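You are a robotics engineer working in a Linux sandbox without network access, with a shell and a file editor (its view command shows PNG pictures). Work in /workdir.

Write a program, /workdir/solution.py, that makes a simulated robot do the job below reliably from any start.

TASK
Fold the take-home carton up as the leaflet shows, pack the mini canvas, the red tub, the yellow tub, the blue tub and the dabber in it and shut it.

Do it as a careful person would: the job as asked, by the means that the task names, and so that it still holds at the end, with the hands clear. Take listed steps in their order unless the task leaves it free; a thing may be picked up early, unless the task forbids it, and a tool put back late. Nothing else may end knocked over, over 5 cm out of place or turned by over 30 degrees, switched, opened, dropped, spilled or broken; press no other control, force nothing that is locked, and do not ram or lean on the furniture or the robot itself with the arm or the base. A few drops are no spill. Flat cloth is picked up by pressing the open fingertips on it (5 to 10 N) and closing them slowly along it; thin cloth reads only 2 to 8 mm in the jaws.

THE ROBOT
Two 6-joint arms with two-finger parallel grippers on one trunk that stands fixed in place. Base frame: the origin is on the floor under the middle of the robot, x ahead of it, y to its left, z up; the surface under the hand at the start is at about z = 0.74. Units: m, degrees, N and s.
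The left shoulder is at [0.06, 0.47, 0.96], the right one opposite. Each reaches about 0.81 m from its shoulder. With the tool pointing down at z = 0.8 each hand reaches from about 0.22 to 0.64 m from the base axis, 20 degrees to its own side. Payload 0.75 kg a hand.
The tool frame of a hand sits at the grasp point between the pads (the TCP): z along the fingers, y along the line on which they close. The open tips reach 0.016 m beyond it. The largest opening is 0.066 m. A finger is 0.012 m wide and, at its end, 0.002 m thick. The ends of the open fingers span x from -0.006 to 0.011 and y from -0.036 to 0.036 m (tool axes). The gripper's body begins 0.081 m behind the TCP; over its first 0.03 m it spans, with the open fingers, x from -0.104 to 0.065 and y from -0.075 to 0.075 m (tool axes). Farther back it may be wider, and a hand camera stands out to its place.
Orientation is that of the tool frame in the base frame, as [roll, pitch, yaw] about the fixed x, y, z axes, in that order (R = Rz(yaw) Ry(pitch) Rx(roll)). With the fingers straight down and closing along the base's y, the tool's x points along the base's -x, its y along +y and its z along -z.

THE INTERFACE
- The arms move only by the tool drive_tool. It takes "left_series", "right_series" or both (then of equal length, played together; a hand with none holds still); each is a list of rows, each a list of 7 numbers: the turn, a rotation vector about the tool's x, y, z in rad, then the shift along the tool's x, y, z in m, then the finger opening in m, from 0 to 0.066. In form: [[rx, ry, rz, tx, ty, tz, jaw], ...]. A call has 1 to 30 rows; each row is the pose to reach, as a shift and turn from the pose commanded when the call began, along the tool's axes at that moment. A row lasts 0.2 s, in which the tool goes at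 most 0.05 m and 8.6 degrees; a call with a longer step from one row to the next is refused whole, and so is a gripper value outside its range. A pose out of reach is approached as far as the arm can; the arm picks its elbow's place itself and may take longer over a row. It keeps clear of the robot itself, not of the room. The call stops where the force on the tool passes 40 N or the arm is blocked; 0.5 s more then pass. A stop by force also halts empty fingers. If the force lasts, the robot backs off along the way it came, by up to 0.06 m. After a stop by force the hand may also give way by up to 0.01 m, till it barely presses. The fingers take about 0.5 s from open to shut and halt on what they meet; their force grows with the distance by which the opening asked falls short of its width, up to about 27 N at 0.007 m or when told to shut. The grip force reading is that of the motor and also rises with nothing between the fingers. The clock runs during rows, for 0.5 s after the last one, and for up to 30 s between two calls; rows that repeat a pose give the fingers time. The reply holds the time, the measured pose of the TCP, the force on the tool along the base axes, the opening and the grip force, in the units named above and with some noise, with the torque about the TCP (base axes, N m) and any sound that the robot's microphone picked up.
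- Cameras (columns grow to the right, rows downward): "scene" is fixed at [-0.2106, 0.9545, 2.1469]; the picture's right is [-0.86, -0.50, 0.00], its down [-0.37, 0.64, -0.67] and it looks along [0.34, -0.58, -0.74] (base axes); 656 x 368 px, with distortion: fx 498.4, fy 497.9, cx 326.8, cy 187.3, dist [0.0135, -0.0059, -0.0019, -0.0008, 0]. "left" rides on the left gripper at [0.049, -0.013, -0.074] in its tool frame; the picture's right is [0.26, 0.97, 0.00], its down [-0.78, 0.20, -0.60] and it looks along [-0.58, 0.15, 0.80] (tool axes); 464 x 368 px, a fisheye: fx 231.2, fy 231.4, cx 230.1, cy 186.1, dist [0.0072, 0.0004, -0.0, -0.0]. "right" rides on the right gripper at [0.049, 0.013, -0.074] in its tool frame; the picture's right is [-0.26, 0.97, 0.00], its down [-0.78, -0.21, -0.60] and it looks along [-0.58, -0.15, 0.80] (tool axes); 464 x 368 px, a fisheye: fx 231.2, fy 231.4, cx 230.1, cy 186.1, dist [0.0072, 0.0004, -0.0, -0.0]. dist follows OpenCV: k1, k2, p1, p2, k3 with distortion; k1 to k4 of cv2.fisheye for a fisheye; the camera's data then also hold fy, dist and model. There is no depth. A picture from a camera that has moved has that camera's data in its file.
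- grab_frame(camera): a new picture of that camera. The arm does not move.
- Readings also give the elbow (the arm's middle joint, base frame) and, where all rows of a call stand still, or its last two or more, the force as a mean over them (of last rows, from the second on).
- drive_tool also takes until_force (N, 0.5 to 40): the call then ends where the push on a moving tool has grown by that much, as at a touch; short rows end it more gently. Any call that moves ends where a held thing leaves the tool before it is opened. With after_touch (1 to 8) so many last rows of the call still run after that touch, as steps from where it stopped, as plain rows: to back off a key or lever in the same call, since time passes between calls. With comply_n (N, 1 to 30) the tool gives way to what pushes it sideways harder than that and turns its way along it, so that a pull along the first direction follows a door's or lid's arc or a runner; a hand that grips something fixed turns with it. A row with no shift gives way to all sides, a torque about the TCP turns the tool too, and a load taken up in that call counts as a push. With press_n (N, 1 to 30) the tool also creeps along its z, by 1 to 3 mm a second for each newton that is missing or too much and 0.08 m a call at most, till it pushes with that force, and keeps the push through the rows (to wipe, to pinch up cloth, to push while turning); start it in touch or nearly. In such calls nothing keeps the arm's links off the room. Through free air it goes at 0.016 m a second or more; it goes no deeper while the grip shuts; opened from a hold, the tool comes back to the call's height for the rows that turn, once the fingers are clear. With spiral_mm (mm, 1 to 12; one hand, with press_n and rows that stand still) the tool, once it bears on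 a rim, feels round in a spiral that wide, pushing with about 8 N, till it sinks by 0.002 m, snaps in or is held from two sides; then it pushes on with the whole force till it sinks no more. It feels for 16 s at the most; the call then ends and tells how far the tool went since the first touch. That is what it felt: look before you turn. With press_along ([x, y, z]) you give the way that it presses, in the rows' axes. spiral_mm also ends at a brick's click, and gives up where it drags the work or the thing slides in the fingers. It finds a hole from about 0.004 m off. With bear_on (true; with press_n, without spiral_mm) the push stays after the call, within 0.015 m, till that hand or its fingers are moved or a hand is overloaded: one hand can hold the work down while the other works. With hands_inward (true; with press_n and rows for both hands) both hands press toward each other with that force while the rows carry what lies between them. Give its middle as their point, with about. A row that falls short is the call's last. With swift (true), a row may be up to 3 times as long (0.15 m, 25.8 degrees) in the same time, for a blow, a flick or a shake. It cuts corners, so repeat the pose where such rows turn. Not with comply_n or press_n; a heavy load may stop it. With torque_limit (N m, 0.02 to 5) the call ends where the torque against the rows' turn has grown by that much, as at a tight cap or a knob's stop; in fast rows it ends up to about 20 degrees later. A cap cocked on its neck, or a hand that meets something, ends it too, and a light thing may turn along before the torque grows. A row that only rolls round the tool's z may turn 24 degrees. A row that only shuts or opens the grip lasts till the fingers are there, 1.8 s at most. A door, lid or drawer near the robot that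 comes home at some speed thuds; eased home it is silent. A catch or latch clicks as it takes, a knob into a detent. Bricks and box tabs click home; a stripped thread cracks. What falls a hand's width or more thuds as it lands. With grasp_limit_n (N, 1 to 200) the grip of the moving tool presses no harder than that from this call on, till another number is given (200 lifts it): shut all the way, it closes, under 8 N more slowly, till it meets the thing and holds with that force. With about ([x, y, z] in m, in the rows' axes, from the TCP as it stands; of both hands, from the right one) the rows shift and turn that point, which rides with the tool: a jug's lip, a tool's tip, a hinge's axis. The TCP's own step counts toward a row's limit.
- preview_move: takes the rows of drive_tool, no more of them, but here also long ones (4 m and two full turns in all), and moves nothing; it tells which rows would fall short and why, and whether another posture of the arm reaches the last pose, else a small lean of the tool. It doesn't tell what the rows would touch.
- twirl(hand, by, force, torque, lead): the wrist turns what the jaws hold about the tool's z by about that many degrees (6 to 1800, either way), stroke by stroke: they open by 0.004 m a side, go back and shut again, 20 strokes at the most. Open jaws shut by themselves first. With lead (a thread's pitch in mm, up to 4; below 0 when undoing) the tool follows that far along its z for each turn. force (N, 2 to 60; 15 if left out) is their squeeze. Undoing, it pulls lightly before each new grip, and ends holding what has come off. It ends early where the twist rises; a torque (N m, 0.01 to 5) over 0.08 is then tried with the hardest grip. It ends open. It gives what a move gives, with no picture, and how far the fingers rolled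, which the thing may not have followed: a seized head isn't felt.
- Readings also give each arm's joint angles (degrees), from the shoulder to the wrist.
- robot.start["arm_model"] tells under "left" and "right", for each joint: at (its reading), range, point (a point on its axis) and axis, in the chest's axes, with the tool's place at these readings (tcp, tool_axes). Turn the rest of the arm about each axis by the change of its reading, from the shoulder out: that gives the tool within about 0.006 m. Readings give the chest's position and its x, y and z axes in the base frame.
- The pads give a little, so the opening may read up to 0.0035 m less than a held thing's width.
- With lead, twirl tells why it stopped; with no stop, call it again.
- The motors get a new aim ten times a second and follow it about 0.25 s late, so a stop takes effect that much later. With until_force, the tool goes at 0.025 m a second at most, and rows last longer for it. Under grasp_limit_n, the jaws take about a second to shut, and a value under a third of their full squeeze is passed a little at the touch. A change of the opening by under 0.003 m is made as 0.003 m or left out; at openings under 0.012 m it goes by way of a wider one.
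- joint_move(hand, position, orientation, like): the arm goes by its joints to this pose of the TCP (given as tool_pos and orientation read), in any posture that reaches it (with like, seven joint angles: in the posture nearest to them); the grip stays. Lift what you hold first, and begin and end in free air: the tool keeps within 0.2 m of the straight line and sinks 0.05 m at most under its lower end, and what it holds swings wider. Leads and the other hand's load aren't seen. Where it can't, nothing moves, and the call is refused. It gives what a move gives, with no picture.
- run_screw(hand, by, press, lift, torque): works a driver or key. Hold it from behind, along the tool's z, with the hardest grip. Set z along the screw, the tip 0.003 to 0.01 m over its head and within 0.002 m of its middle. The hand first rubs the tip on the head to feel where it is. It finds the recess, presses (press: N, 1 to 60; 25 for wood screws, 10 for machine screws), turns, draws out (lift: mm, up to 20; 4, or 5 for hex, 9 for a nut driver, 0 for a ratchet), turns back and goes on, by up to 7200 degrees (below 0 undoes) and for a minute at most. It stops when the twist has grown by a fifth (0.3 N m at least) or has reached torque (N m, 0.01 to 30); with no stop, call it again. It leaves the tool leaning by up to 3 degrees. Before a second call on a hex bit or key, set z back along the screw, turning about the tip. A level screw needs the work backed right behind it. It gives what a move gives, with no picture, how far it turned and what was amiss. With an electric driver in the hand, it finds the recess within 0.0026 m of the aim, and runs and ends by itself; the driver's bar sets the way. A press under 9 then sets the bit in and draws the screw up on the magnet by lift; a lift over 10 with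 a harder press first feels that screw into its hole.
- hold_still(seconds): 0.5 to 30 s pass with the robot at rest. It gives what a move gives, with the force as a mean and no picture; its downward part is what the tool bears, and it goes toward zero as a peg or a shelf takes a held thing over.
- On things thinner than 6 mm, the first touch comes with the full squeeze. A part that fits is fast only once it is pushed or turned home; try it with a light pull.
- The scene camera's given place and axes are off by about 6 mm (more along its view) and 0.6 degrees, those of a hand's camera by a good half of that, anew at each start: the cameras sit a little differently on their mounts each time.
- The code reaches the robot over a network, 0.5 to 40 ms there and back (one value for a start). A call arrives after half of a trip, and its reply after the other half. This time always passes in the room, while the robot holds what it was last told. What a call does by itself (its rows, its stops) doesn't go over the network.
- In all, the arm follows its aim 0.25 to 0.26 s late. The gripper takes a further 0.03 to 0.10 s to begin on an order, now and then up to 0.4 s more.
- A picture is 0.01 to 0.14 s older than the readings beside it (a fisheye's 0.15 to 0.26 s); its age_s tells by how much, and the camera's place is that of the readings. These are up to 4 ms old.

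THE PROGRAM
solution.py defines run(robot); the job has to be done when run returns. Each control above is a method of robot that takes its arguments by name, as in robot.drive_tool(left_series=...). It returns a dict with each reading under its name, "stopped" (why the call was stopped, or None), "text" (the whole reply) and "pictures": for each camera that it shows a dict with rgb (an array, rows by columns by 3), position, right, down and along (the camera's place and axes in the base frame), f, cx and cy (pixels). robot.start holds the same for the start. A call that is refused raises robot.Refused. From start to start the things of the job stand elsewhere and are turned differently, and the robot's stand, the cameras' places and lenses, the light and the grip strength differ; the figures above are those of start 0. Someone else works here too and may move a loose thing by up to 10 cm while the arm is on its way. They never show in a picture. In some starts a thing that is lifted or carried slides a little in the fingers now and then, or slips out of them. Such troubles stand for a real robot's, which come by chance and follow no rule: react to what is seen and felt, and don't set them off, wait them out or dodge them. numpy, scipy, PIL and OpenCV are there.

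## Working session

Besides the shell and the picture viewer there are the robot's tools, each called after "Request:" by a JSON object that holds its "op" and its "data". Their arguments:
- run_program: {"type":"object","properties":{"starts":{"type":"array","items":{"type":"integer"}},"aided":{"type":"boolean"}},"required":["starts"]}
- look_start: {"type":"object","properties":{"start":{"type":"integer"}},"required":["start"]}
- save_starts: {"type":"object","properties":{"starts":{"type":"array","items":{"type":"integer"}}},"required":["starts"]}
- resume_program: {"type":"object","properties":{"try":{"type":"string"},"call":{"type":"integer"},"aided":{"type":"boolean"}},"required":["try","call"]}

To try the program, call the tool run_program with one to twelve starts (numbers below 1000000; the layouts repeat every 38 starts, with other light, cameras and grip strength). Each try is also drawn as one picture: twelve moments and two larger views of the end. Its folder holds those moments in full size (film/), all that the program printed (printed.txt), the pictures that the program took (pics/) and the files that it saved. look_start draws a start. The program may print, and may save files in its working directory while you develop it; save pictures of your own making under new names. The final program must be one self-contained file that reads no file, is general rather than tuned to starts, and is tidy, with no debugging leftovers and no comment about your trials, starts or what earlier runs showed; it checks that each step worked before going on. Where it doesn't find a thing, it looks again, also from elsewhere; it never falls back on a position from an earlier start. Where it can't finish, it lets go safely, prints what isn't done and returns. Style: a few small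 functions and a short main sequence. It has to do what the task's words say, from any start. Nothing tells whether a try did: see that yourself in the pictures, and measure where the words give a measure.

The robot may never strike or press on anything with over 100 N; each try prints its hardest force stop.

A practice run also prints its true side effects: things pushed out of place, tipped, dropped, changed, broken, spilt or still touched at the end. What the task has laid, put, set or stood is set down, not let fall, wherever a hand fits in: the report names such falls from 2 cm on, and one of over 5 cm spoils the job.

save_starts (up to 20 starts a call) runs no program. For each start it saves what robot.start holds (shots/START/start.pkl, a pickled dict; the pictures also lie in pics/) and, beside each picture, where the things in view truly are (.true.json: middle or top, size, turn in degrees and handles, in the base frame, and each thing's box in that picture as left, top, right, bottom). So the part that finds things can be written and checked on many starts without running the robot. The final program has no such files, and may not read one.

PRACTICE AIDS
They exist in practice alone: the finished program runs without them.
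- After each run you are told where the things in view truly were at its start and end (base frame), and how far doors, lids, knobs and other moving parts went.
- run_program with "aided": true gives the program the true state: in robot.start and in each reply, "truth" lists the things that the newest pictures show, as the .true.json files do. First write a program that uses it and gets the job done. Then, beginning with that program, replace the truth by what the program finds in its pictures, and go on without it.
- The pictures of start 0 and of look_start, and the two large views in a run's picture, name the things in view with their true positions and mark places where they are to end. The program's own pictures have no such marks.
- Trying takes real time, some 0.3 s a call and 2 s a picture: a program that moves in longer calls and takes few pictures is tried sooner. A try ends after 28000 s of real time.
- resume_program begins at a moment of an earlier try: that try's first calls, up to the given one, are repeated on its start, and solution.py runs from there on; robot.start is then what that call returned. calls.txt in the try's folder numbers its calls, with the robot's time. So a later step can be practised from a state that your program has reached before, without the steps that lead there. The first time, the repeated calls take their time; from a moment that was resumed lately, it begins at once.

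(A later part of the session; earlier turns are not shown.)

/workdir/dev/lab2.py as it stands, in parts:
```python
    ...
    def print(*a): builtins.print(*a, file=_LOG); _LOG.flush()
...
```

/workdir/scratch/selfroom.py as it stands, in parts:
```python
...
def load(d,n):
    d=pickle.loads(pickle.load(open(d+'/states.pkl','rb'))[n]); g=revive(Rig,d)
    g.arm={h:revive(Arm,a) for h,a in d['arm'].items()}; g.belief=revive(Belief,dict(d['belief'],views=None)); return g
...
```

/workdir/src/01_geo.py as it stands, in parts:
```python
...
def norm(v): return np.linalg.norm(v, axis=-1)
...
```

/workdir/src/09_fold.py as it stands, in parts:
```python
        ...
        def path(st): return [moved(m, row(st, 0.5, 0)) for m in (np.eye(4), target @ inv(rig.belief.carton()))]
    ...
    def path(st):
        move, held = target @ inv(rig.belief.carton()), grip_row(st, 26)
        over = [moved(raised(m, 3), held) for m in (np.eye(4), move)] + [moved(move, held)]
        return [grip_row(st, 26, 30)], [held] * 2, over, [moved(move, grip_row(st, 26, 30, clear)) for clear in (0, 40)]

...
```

View /workdir/runs/069_start210/film.png

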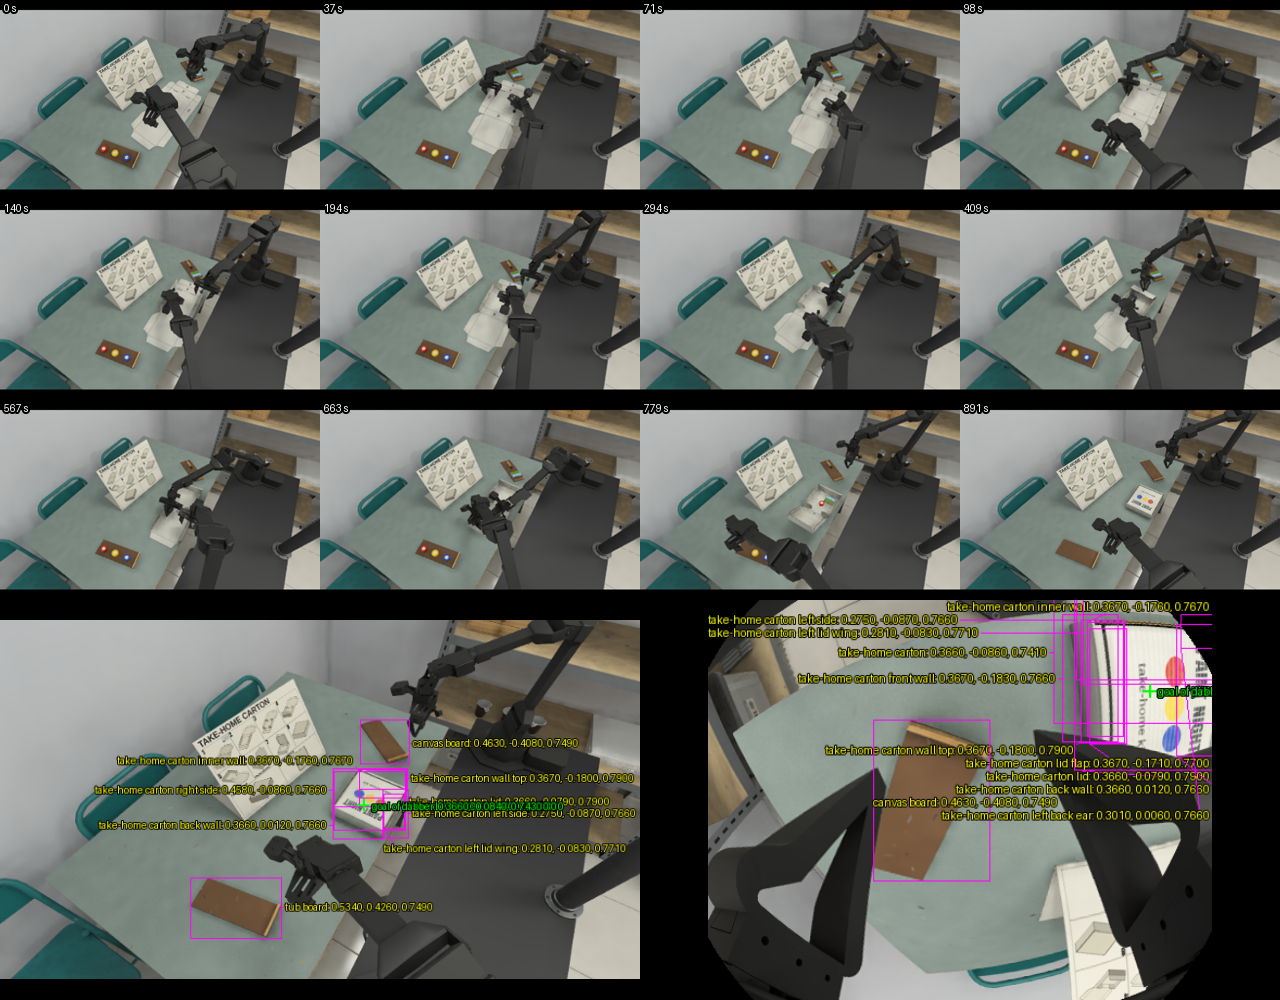

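```bash
cd /workdir; cat src/10_pack.py; cat scratch/looks.py | head -30; cat runs/069_start210/pics/720_left.json
```

```text
# ---------------------------------------------------------------- Packing

# Each thing's place in the carton (x, y, turn), and its width between the jaws, which close along its y.
PLACES = {'mini canvas': (-35, -39, 0, 50), 'red tub': (1, 19, 90, 36), 'yellow tub': (-42, 57, 90, 36),
          'blue tub': (43, 57, 90, 36), 'dabber': (48, -28, 90, 17)}
STATIONS = [(0.32, 0.40, 0.98), (0.28, 0.2, 1.02), (0.42, 0.32, 0.97), (0.36, 0.12, 1.04)]
CONVINCING = 0.3
Load = collections.namedtuple('Load', 'name lean taken_at')


def views_from(rig, station):
    x, y, z = station
    rig.travel({hand: pose(downward(Y), [x, 0, z] + y * OUTWARD[hand]) for hand in HANDS})
    return rig.views(HANDS)


def in_carton(rig, T):
    return abs(apply(inv(rig.belief.carton()), T[:3, 3])[:2]).max() < 0.094


def packed(rig, name):
    return name in rig.inside


def note(rig, name, score, T):
    """Keeps the place of a thing that has been made out; that of a packed one in the carton's frame, so that it moves along."""
    if score > CONVINCING and in_carton(rig, T):
        rig.inside[name] = inv(rig.belief.carton()) @ T
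    elif score > CONVINCING:
        rig.things[name] = T


def sighted(rig, name, view, near, reach, size):
    """How well a thing shows near a place, and its pose on whatever it lies on."""
    view.eye = rig.belief.eye(view)
    score, T = find([view], SHAPES[name], near, reach, [0] if 'tub' in name else range(0, 360, 6), size)
    on_board = rig.off_boards(np.array([[*T[:2, 3], 0]])) < 5
    T[2, 3] = TABLE_Z + (CARD if in_carton(rig, T) else 0.006 * on_board)
    print(f' sighted {name} {score:.2f}', T[:3, 3].round(4), round(yaw_of(T)), rig.really(name, view)) #dev
    return score, T


def search(rig, name):
    """Looks for all missing things, from one station after another and more and more widely, till this one is found."""
    yield GOOD
    for station in STATIONS * 2:
        views = views_from(rig, station)
        rig.adopt(views, [rig.belief])
        areas = [(view, [0.48, 0, 0.746] + side * OUTWARD[view.hand]) for view in views for side in (0.41, 0.1)[:1 + (station[1] < 0.35)]]
        for thing in [thing for thing in PLACES if thing not in rig.things and not packed(rig, thing)]:
            note(rig, thing, *max((sighted(rig, thing, view, near, 0.26, 0.0025) for view, near in areas), key=lambda found: found[0]))
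        if name in rig.things or packed(rig, name):
            return
    raise GaveUp(f'the {name} is nowhere to be seen')


def follow(rig, name, hand, reach, size):
    """Looks for a thing where it was last seen, and forgets that place if it has gone."""
    note(rig, name, *sighted(rig, name, rig.views([hand])[0], rig.things.pop(name)[:3, 3], reach, size))
    return name in rig.things


def grasp_at(rig, hand, name, T, lean, turns=(0, 180), clear_of=()):
    """The best of the tool's poses round a thing that lies at T, after its score."""
    R, panels, options = rot(Y, lean) @ downward(Y), rig.belief.frames(), []
    for turn in turns:
        G = T @ pose(rot(Z, turn), STILL) @ pose(R, (0.0145 if 'tub' in name else 0.0115) * Z - R @ [0.003, 0, 0.007])
        apart = min((1000 * norm((fingertips(G, OPEN) - thing[:3, 3])[:, :2]).min() - 28 for thing in clear_of), default=99)
        score = min(ease(hand, [(G,), (raised(G, 65),)]), rig.room(hand, G, panels) / 2, apart / 2)
        options.append((score - abs(solve(hand, G)[5] - rig.arm[hand].q[5]) / 60, G))
    return max(options, key=lambda option: option[0])


def taking(rig, hand, name, lean):
    others = [T for thing, T in rig.things.items() if thing != name]
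    return grasp_at(rig, hand, name, rig.things[name], lean, range(0, 360, 20 if 'tub' in name else 180), others)


def nook(rig, name):
    """A thing's place in the carton, moved off the things that have come to lie near it, and further once it has been blocked."""
    def extent(thing, T): return apply(T, np.vstack([part for _, part in SHAPES[thing]])) @ ways.T

    (x, y, turn, _), ways = PLACES[name], np.array([[cosd(a), sind(a), 0] for a in range(0, 360, 15)])
    T = pose(rot(Z, turn), [x / 1000, y / 1000, CARD])
    for thing, there in rig.inside.items():
        apart = extent(name, T).min(0) - extent(thing, there).max(0)
        T = shifted(T, ways[apart.argmax()] * np.clip(0.6 * (0.018 + 0.014 * rig.tried['blocked'] - apart.max()), 0, 0.016))
    return rig.belief.carton() @ pose(T[:3, :3], np.clip(T[:3, 3], [-0.046, -0.039, 0], [0.05, 0.063, CARD]))


def putting(rig, hand, name, lean):
    return grasp_at(rig, hand, name, nook(rig, name), lean)


def check_grip(arm):
    if not 0.011 < arm.gap < PLACES[arm.load.name][3] / 1000 + 0.005:
        arm.load = None
        raise Upset('nothing is in the jaws')


def pick(rig, name):
    """Homes in on a thing by the hand's camera and lifts it, leaning as the hand will have to in the carton."""
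    options = [(putting(rig, hand, name, lean)[0] - abs(lean) / 10, hand, lean) for hand in HANDS for lean in (0, -15, 15, -27, 27)]
    score, hand, lean = max((min(score, taking(rig, hand, name, lean)[0] + 4), hand, lean) for score, hand, lean in options)
    yield score
    arm, jaw = rig.arm[hand], min(OPEN, PLACES[name][3] / 1000 + 0.024)
    print(f' pick {name} {hand} lean {lean} take {taking(rig, hand, name, lean)[0]:.1f} put {putting(rig, hand, name, lean)[0]:.1f}') #dev
    for height, reach, size, leeway in ((120, 0.13, 0.002, 0.04), (45, 0.04, 0.001, 0.02)):
        was = rig.things[name]
        rig.travel({hand: rig.above(taking(rig, hand, name, lean)[1], height)})
        if not follow(rig, name, hand, reach, size) or norm((rig.things[name] - was)[:3, 3]) > leeway:
            return
    G = raised(taking(rig, hand, name, lean)[1], -1.5 * min(3, rig.tried['missed']))
    rig.enter({hand: (raised(G, 24), jaw, STILL)})
    rig.drive({hand: [(G, jaw, STILL)]}, 0.012)
    rig.state('low', hand) #dev
    if arm.force[2] > 6:  # fingertips that bear on the board would drag it along as they shut
        G = raised(G, 3)
        rig.drive({hand: [(G, jaw, STILL)]})
    rig.tried['missed'] += 1
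    del rig.things[name]
    arm.load = Load(name, lean, G)
    rig.drive({hand: [(G, 0, STILL)] * 2}, grasp_limit_n=14)
    rig.state('grip', hand) #dev
    check_grip(arm)
    rig.drive({hand: [(raised(G, mm), 0, STILL) for mm in (8, 50)]})
    check_grip(arm)


def set_down(rig, hand, G):
    """Lowers what a hand holds till it stands, lets go of it and lifts the hand."""
    arm = rig.arm[hand]
    rig.enter({hand: (raised(G, 26), 0, STILL)})
    rig.drive({hand: [(raised(G, 4), 0, STILL), (raised(G, -1), 0, -1.5 * Z)]}, 0.012)
    rig.state('down', hand) #dev
    check_grip(arm)
    if (rig.tool(hand) - G)[2, 3] > 0.0085 and in_carton(rig, G) and rig.tried['blocked'] < 2:
        rig.tried['blocked'] += 1
        raise Upset(f'the {arm.load.name} has landed on something')
    jaw, arm.load = arm.gap + 0.012, None
    rig.drive({hand: [(raised(G, -1), jaw, -1.5 * Z)] * 2})
    rig.drive({hand: [(raised(G, 10), jaw, STILL), (raised(G, 55), jaw, STILL), (raised(G, 75), OPEN, STILL)]})


def place(rig, hand):
    arm = rig.arm[hand]
    name, lean, _ = arm.load
    yield GOOD
    rig.travel({hand: rig.above(putting(rig, hand, name, lean)[1], 65)})
    check_grip(arm)
    rig.check(other(hand), hand)
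    G = putting(rig, hand, name, lean)[1]
    set_down(rig, hand, G)
    rig.things[name] = on_table(*apply(G, TIP)[:2], 0)
    follow(rig, name, hand, 0.04, 0.0015)


def pack(rig, name):
    """The next action toward having a thing in the carton."""
    for hand, arm in rig.arm.items():
        if arm.load:
            return place(rig, hand)
    return pick(rig, name) if name in rig.things else search(rig, name)


exec(open('/workdir/scratch/nw.py').read())
run=sys.argv[1]; ns=[int(a) for a in sys.argv[2:]]; ims=[]
for e in rd(run):
    if e['n'] in ns:
        vs=[mkview(p) for p in e['pics']]
        best=max((revive(Belief,b).seeing(vs) for b in e['beliefs']),key=lambda b:b.score)
        for v in vs:
            B=best.fitted(v); ims.append(overlay(v,B,f"{e['n']} {v.hand} {B.share:.2f}"))
sheet(ims,3)
{"position": [0.3373, 0.2772, 0.9842], "right": [-0.138, 0.8181, -0.5583], "down": [0.8236, 0.4079, 0.3942], "along": [0.5502, -0.4054, -0.73], "f": 231.2, "cx": 230.1, "cy": 186.1, "fy": 231.4, "dist": [0.0072, 0.0004, -0.0, -0.0], "model": "fisheye", "age_s": 0.225}
```

```bash
cd /workdir; cat > scratch/inside.py <<'E'
"""Montage: for each run the last lone picture (after the last thing was set down) and the next one of the other hand, and the scene at the end."""
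import sys,glob,os,json,cv2,numpy as np
tiles=[]
for d in sorted(glob.glob(f'/workdir/runs/{sys.argv[1]}_*'),key=lambda d:int(d.split('start')[1])):
    ps=sorted((int(os.path.basename(p).split('_')[0]),p) for p in glob.glob(d+'/pics/*.png') if 'scene' not in p)
    ns={n for n,_ in ps}
    lone=[i for i,(n,p) in enumerate(ps) if n-1 not in ns and n+1 not in ns][-1]
    row=[]
    for i in (lone,lone+1):
        p=ps[i][1]; im=cv2.imread(p); c=json.load(open(p[:-3]+'json'))
        v=np.array([0.39,-0.09,0.75])-c['position']; x,y,z=[v@c[k] for k in('right','down','along')]
        th=np.arctan2(np.hypot(x,y),z); u=c['cx']+c['f']*th*x/np.hypot(x,y); w=c['cy']+c['f']*th*y/np.hypot(x,y)
        s=min(184,int(c['f']*0.17/np.linalg.norm(v))); u=int(np.clip(u,s,464-s)); w=int(np.clip(w,s,368-s))
        t=cv2.resize(im[w-s:w+s,u-s:u+s],(260,260),interpolation=cv2.INTER_AREA); row.append(t)
    t=np.hstack(row); cv2.putText(t,d.split('_')[-1],(4,16),0,0.55,(0,255,255),2); tiles.append(t)
while len(tiles)%3: tiles.append(np.zeros_like(tiles[0]))
cv2.imwrite('/workdir/scratch/a.png',np.vstack([np.hstack(tiles[i:i+3]) for i in range(0,len(tiles),3)]))
E
python3 scratch/inside.py 069
```

```text
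(no output)
```

View /workdir/scratch/a.png

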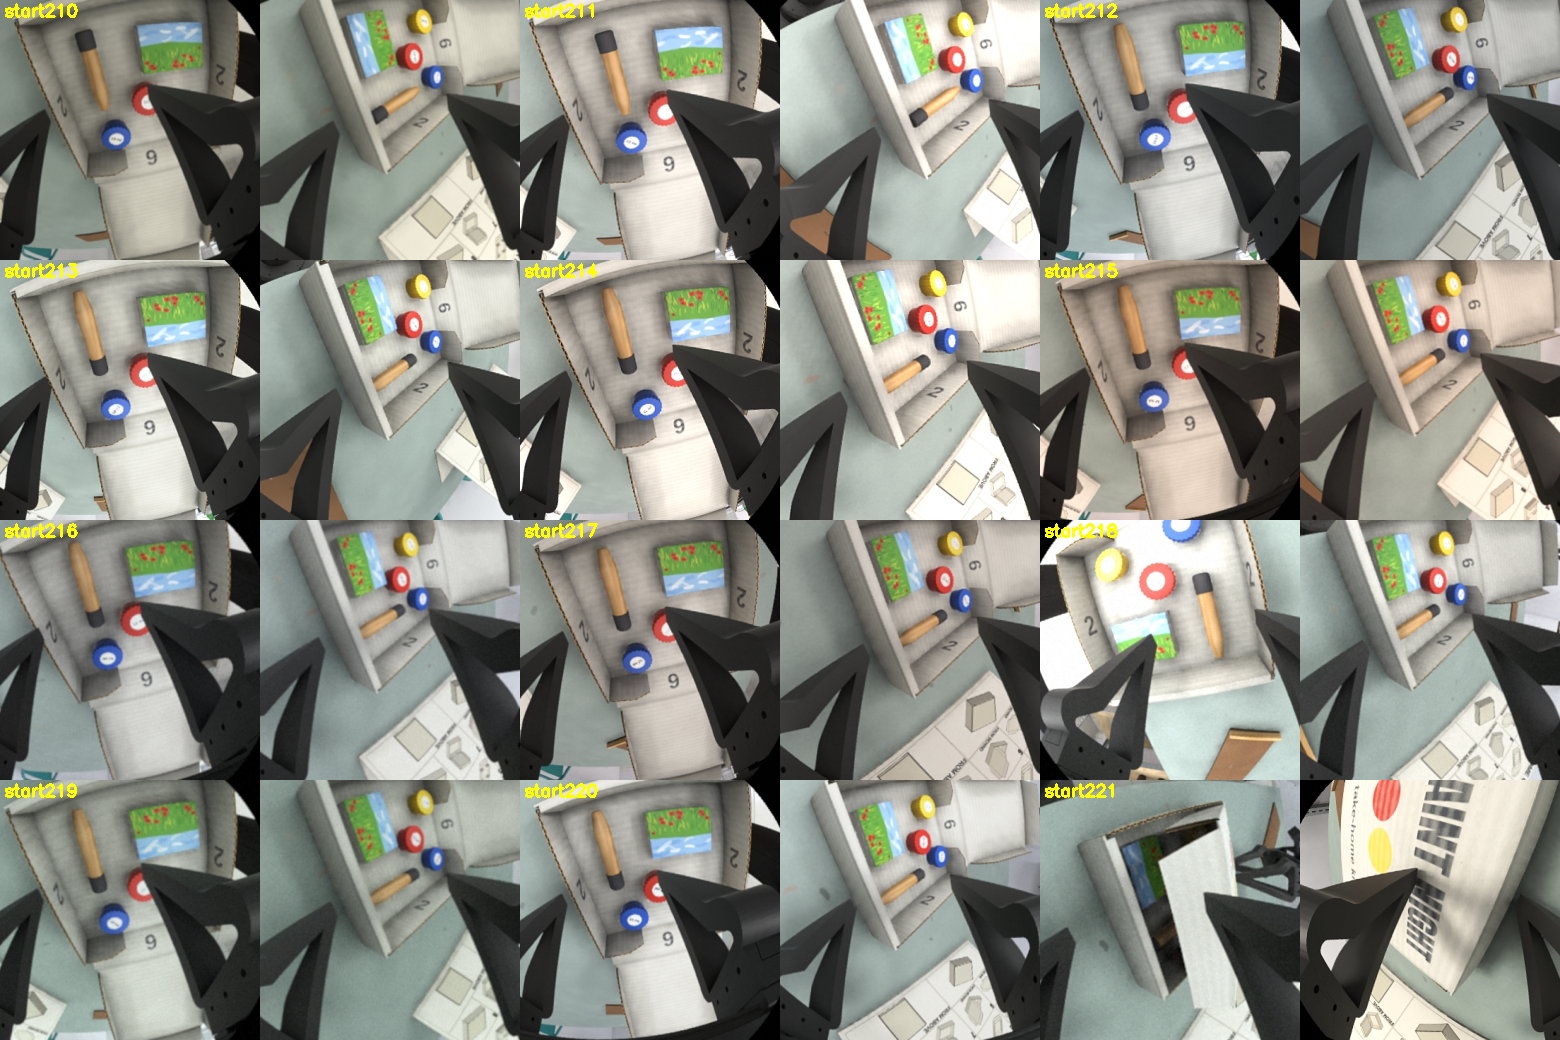

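```bash
cd /workdir; python3 - <<'E'
import glob,os,cv2,numpy as np
d='runs/069_start221'
ps=sorted((int(os.path.basename(p).split('_')[0]),p) for p in glob.glob(d+'/pics/*.png'))[-16:]
t=[]
for n,p in ps:
    im=cv2.resize(cv2.imread(p),(348,276)); cv2.putText(im,os.path.basename(p),(4,16),0,.55,(0,255,255),2); t.append(im)
cv2.imwrite('scratch/a.png',np.vstack([np.hstack(t[i:i+4]) for i in range(0,16,4)]))
E
```

```text
(no output)
```

View /workdir/scratch/a.png

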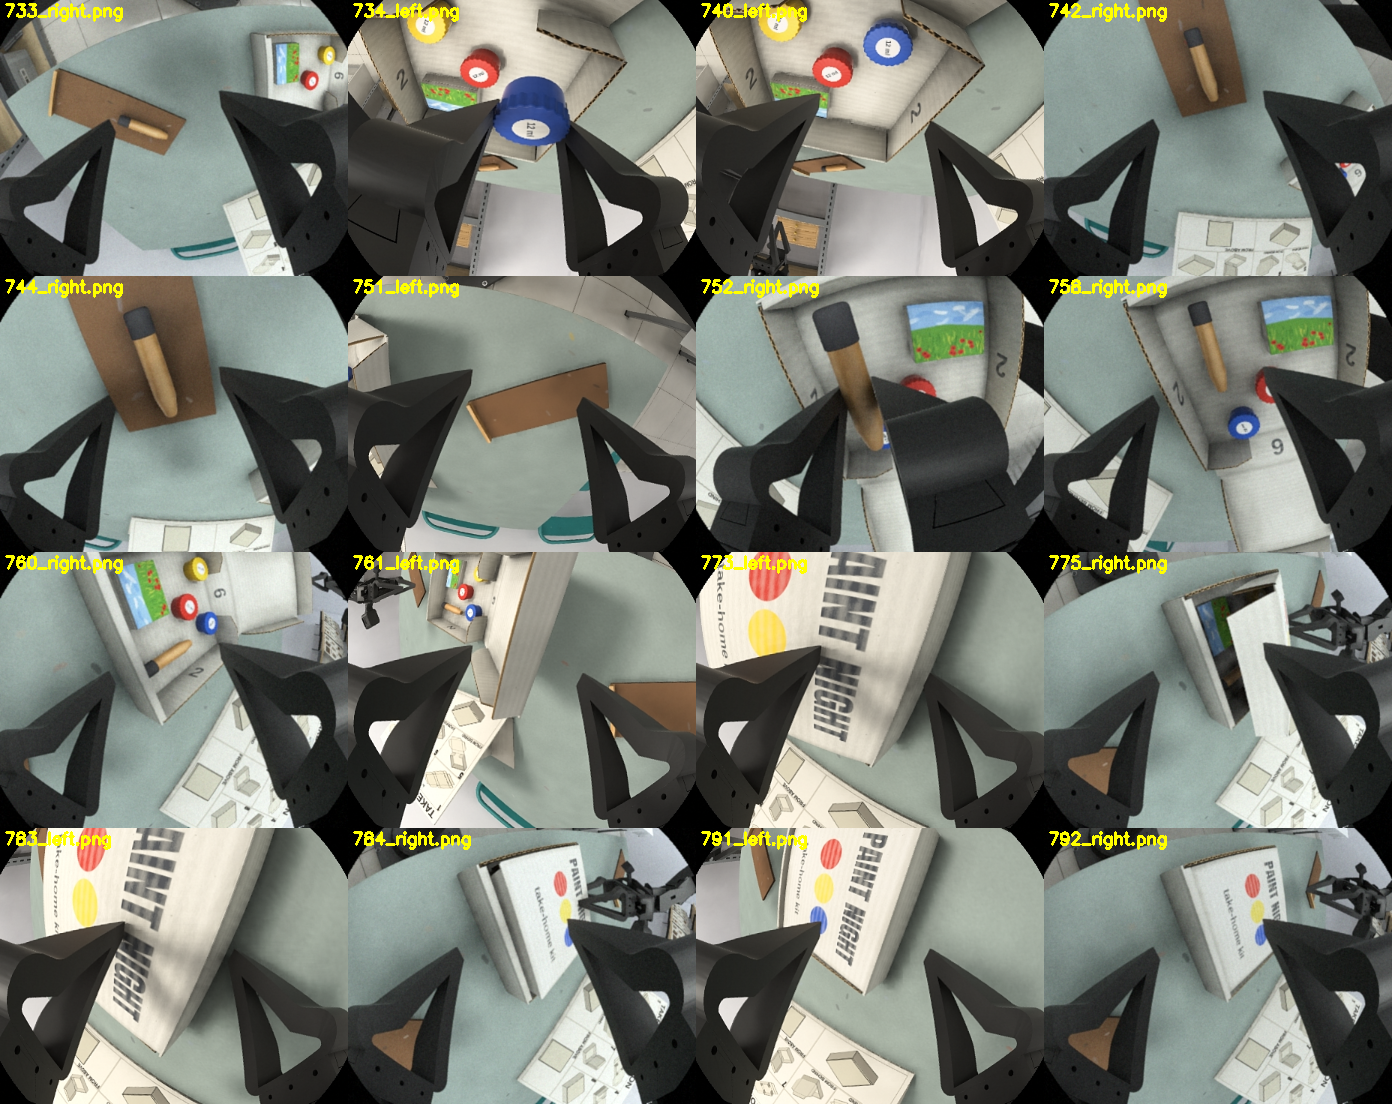

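```bash
cd /workdir; ls pics scratch dev sim old | head -250 | tr '\n' ' '; echo; cat src/03_model.py
```

```text
dev: act1.py act10.py act11.py act2.py act3.py act4.py act5.py act6.py act7.py act8.py act9.py cam0.py core0.py e1.py e2.py e3.py e4.py e5.py e6.py e7.py e8.py e9.py el.py eye1.py f1.py f2.py f3.py f4.py f5.py f6.py f7.py f8.py g1.py g2.py g3.py g4.py g5.py g6.py geo1.py h1.py h2.py i0.py i1.py i2.py i3.py j1.py k1.py k2.py kin0.py lab0.py lab1.py lab2.py m1.py model0.py p1.py p2.py p3.py p4.py probe.py raw.py rig1.py rig2.py t_ear.py t_from.py t_lift.py t_look.py t_raise.py t_score.py t_seat.py t_shut.py t_start.py t_sync.py track0.py track1.py view0.py which.py  old: final_069.py src_038 src_040 src_041 src_041a src_041b src_042 src_043 src_045 src_050 src_056 src_057 src_058 src_063 src_064  pics:  scratch: 09_jam.py a.jpg a.png alllifts.txt armfit.py armfit2.py b.png b1.png backs.py batch0.txt batch1.txt batch2.txt batch3.txt batch4.txt batch5.txt batch6.txt batch7.txt batch8.txt batch9.txt bf0.txt bf1.txt bg1.sh bg1.txt boardfit.py boards.py bundle.py cmp2.py col.pkl col.py col2.py col3.py col4.py conv.py downs.py e.py ears.py ed.py edge.py el.py ev.py ev0.txt ev1.txt expo.py false.py final_try.py fing.py fing2.py flatfit.py fm.py fm2.py full1.txt geo.py heal.py hold.py holds.py home.py home2.py inhand.py inhand2.py inside.py l.png lay.py lays.py lib.py lift.sh lifts.py looks.py lv.py m.png m0.txt m1.txt marks meanblank.npy mend2.py mend3.py multi.pkl multi.py multi2.py multi3.py nw.py o.txt o1.txt offs.py offs2.py offs3.py out1.txt p1.py p2.py p3.py p4.py placed.py pr.py pr2.py r.png rd.py rect.py reg.py replay2.pkl replay2.py rl.py roll.sh roll2.sh selfroom.py sf.py st.py sum.sh survey.pkl t.py t25.py t26.py t79.py tb.py tilt.py tk.py top.py truecam.pkl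 truecam.py truereg.py truereg2.py v.py w.py why.py z.py zoom.py  sim: batch.py feas.py go.py go_old.py sim.py states.py 
# ---------------------------------------------------------------- The carton's build
# Its frame lies under the middle of the base, with y toward the lid. L and R are its left and right as seen from the front
# wall; fear and bear are the front and back ears.

CARD = 0.0028
SPAN = dict(side=48.5, front=48.2, top=6.8, inner=44.6, back=48., lid=183.2, wing=40.6, flap=38.7)
SLOTS = [np.array([(k * 33, -92.1), (k * 69.5, -92.1), (k * 69.5, -87.3), (k * 33, -87.3)][::-k]) / 1000 for k in (-1, 1)]


def cut_blank():
    """For each panel its parent, a point on its crease, the crease's axis and its outline on the flat blank."""
    middle = dict(base=(None, 0, 1, [(91.5, -96.5), (91.5, 96.5)]),
                  front=('base', -96.5, -1, [(93.6, -144.7), (93.6, -96.5)]),
                  top=('front', -144.7, -1, [(89.7, -151.5), (90, -144.7)]),
                  inner=('top', -151.5, -1, [(32.5, -196.1), (35, -199), (66, -199), (68.5, -196.1), (86.6, -196.1), (89.7, -151.5)]),
                  back=('base', 96.5, 1, [(92, 96.5), (92, 144.5)]),
                  lid=('back', 144.5, 1, [(86.7, 144.5), (86.7, 327.7)]),
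                  flap=('lid', 327.7, 1, [(81.5, 327.7), (69.5, 366.4)]))
    right = dict(side=('base', (91.5, 0), (0, -1), [(91.5, -93.3), (140, -93.3), (140, 93.3), (91.5, 93.3)]),
                 fear=('side', (0, -93.3), (-1, 0), [(95.3, -152), (128, -152), (138.1, -133), (138.1, -93.3), (95.3, -93.3)]),
                 bear=('side', (0, 93.3), (1, 0), [(95.3, 93.3), (138.1, 93.3), (138.1, 128), (128, 147.1), (95.3, 147.1)]),
                 wing=('lid', (86.7, 0), (0, -1), [(86.7, 149.2), (97, 152.4), (107, 160.6), (117, 173.6), (127.3, 193), (127.3, 304.5), (86.7, 320.2)]))
    panels = {name: (parent, (0, y), (sense, 0), half + [(-u, v) for u, v in half[::-1]]) for name, (parent, y, sense, half) in middle.items()}
    for (end, k), (name, (parent, point, axis, outline)) in itertools.product((('L', -1), ('R', 1)), right.items()):
        panels[name + end] = parent + end * (parent in right), (k * point[0], point[1]), (axis[0], k * axis[1]), [(k * u, v) for u, v in outline][::k]
    return {name: (parent, np.array([*point, 500 * CARD]) / 1000, np.array([*axis, 0.]), np.array(outline) / 1000)
            for name, (parent, point, axis, outline) in panels.items()}


PANELS = cut_blank()
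NAMES = list(PANELS)
HINGES = NAMES[1:]


def lineage(name):
    return [] if name == 'base' else lineage(PANELS[name][0]) + [name]


def fold(angles):
    """Each panel's pose in the carton's frame at these crease angles."""
    frames = {'base': np.eye(4)}
    for name in HINGES:
        parent, point, axis, _ = PANELS[name]
        frames[name] = frames[parent] @ about(point, axis, angles.get(name, 0.))
    return frames


def hull(outline):
    """Outward normals and distances of the lines that bound an outline."""
    planes = ConvexHull(outline).equations
    return planes[:, :2], -planes[:, 2]


def beyond(bounds, points):
    """How far points lie outside a hull, seen from above; below 0 inside it."""
    return (points[..., :2] @ bounds[0].T - bounds[1]).max(-1)


MOVED_BY = np.array([[hinge in lineage(name) for hinge in HINGES] for name in NAMES])
HULLS = [hull(PANELS[name][3]) for name in NAMES]


def border_points():
    """Points along the panels' borders: panel, place, outward normal, and the panel that is creased on there (or -1)."""
    found = []
    for i, name in enumerate(NAMES):
        for outline in [PANELS[name][3]] + SLOTS * (name == 'base'):
            for a, b in zip(outline, np.roll(outline, -1, 0)):
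                out, count = unit([(b - a)[1], -(b - a)[0]]), round(norm(b - a) / 0.005)
                for p in a + np.outer(np.arange(count) + 0.5, b - a) / max(count, 1):
                    joined = [j for j, bounds in enumerate(HULLS) if j != i and beyond(bounds, p + 0.0005 * out) < 0]
                    if not joined or joined[0] > i:
                        found += [(i, (*p, z), (*out, 0), joined[0] if joined else -1) for z in (0, CARD)]
    return [np.array(column) for column in zip(*found)]


EDGE_PANEL, EDGE_POINT, EDGE_OUT, EDGE_CREASE = border_points()


def panel_hits(frames, eye, points):
    """For each panel, where the line of sight to each point meets it (1 is at the point), or inf."""
    hits = np.full((len(NAMES), len(points)), np.inf)
    for i, bounds in enumerate(HULLS):
        start = apply(inv(frames[i]), eye)
        ray = apply(inv(frames[i]), points) - start
        for z in (0.0003, CARD - 0.0003):
            t = (z - start[2]) / np.where(abs(ray[:, 2]) < 1e-9, 1e-9, ray[:, 2])
            hits[i] = np.minimum(hits[i], np.where((beyond(bounds, start + ray * t[:, None]) < -0.0003) & (t > 0), t, np.inf))
    return hits
```

```bash
cd /workdir; python3 - <<'E'
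import glob,json,cv2,numpy as np
# the hand picture that looks most squarely and closely at the leaflet in start 217 (leaflet at 0.719,-0.149,0.873)
best=[]
for p in glob.glob('runs/069_start217/pics/*.json'):
    c=json.load(open(p)); v=np.array([0.719,-0.149,0.873])-c['position']
    a=np.degrees(np.arccos(v@c['along']/np.linalg.norm(v))); best.append((a,np.linalg.norm(v),p))
best.sort(); print(best[:5])
E
ls runs | head -20; ls runs/002*/pics | head -40
```

```text
[(np.float64(10.04478345739257), np.float64(1.8936140763101652), 'runs/069_start217/pics/000_scene.json'), (np.float64(31.170041947829638), np.float64(0.4642461200699473), 'runs/069_start217/pics/000_right.json'), (np.float64(31.848991769578724), np.float64(0.5380529899554505), 'runs/069_start217/pics/003_right.json'), (np.float64(32.985735367967024), np.float64(0.5820586997889475), 'runs/069_start217/pics/577_left.json'), (np.float64(34.21198917870083), np.float64(0.3353811115730879), 'runs/069_start217/pics/312_right.json')]
002_start0
003_start0
004_start15
005_start15
006_start15
007_start15
008_start15
009_start15
010_start15
011_start15
012_start15
013_start15
014_start3
014_start41
014_start79
015_start3
015_start41
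016_start3
017_start3
018_start3ls: cannot access 'runs/002*/pics': No such file or directory
```

```bash
cd /workdir; ls runs/002_start0 runs/003_start0; cat runs/002_start0/calls.txt | head; ls -la scratch/*.png scratch/*.jpg; ls shots | head -50
```

```text
runs/002_start0:
calls.txt
film.png
printed.txt
solution.py

runs/003_start0:
calls.txt
film.png
log.pkl
printed.txt
solution.py
1 2.0 s drive_tool
2 4.3 s drive_tool
3 4.3 s grab_frame
4 5.3 s drive_tool
5 5.3 s grab_frame
6 6.0 s drive_tool
7 6.1 s grab_frame
8 7.5 s drive_tool
9 7.5 s grab_frame
10 10.8 s drive_tool
-rw-r--r-- 1 agent agent  344086 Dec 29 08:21 scratch/a.jpg
-rw-r--r-- 1 agent agent 2424028 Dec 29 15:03 scratch/a.png
-rw-r--r-- 1 agent agent  973760 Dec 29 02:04 scratch/b.png
-rw-r--r-- 1 agent agent  484326 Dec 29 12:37 scratch/b1.png
-rw-r--r-- 1 agent agent 1393524 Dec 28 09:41 scratch/l.png
-rw-r--r-- 1 agent agent 4314489 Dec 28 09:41 scratch/m.png
-rw-r--r-- 1 agent agent 1293572 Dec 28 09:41 scratch/r.png
0
1
10
11
12
13
14
15
16
17
18
19
2
3
4
5
6
7
8
9
```

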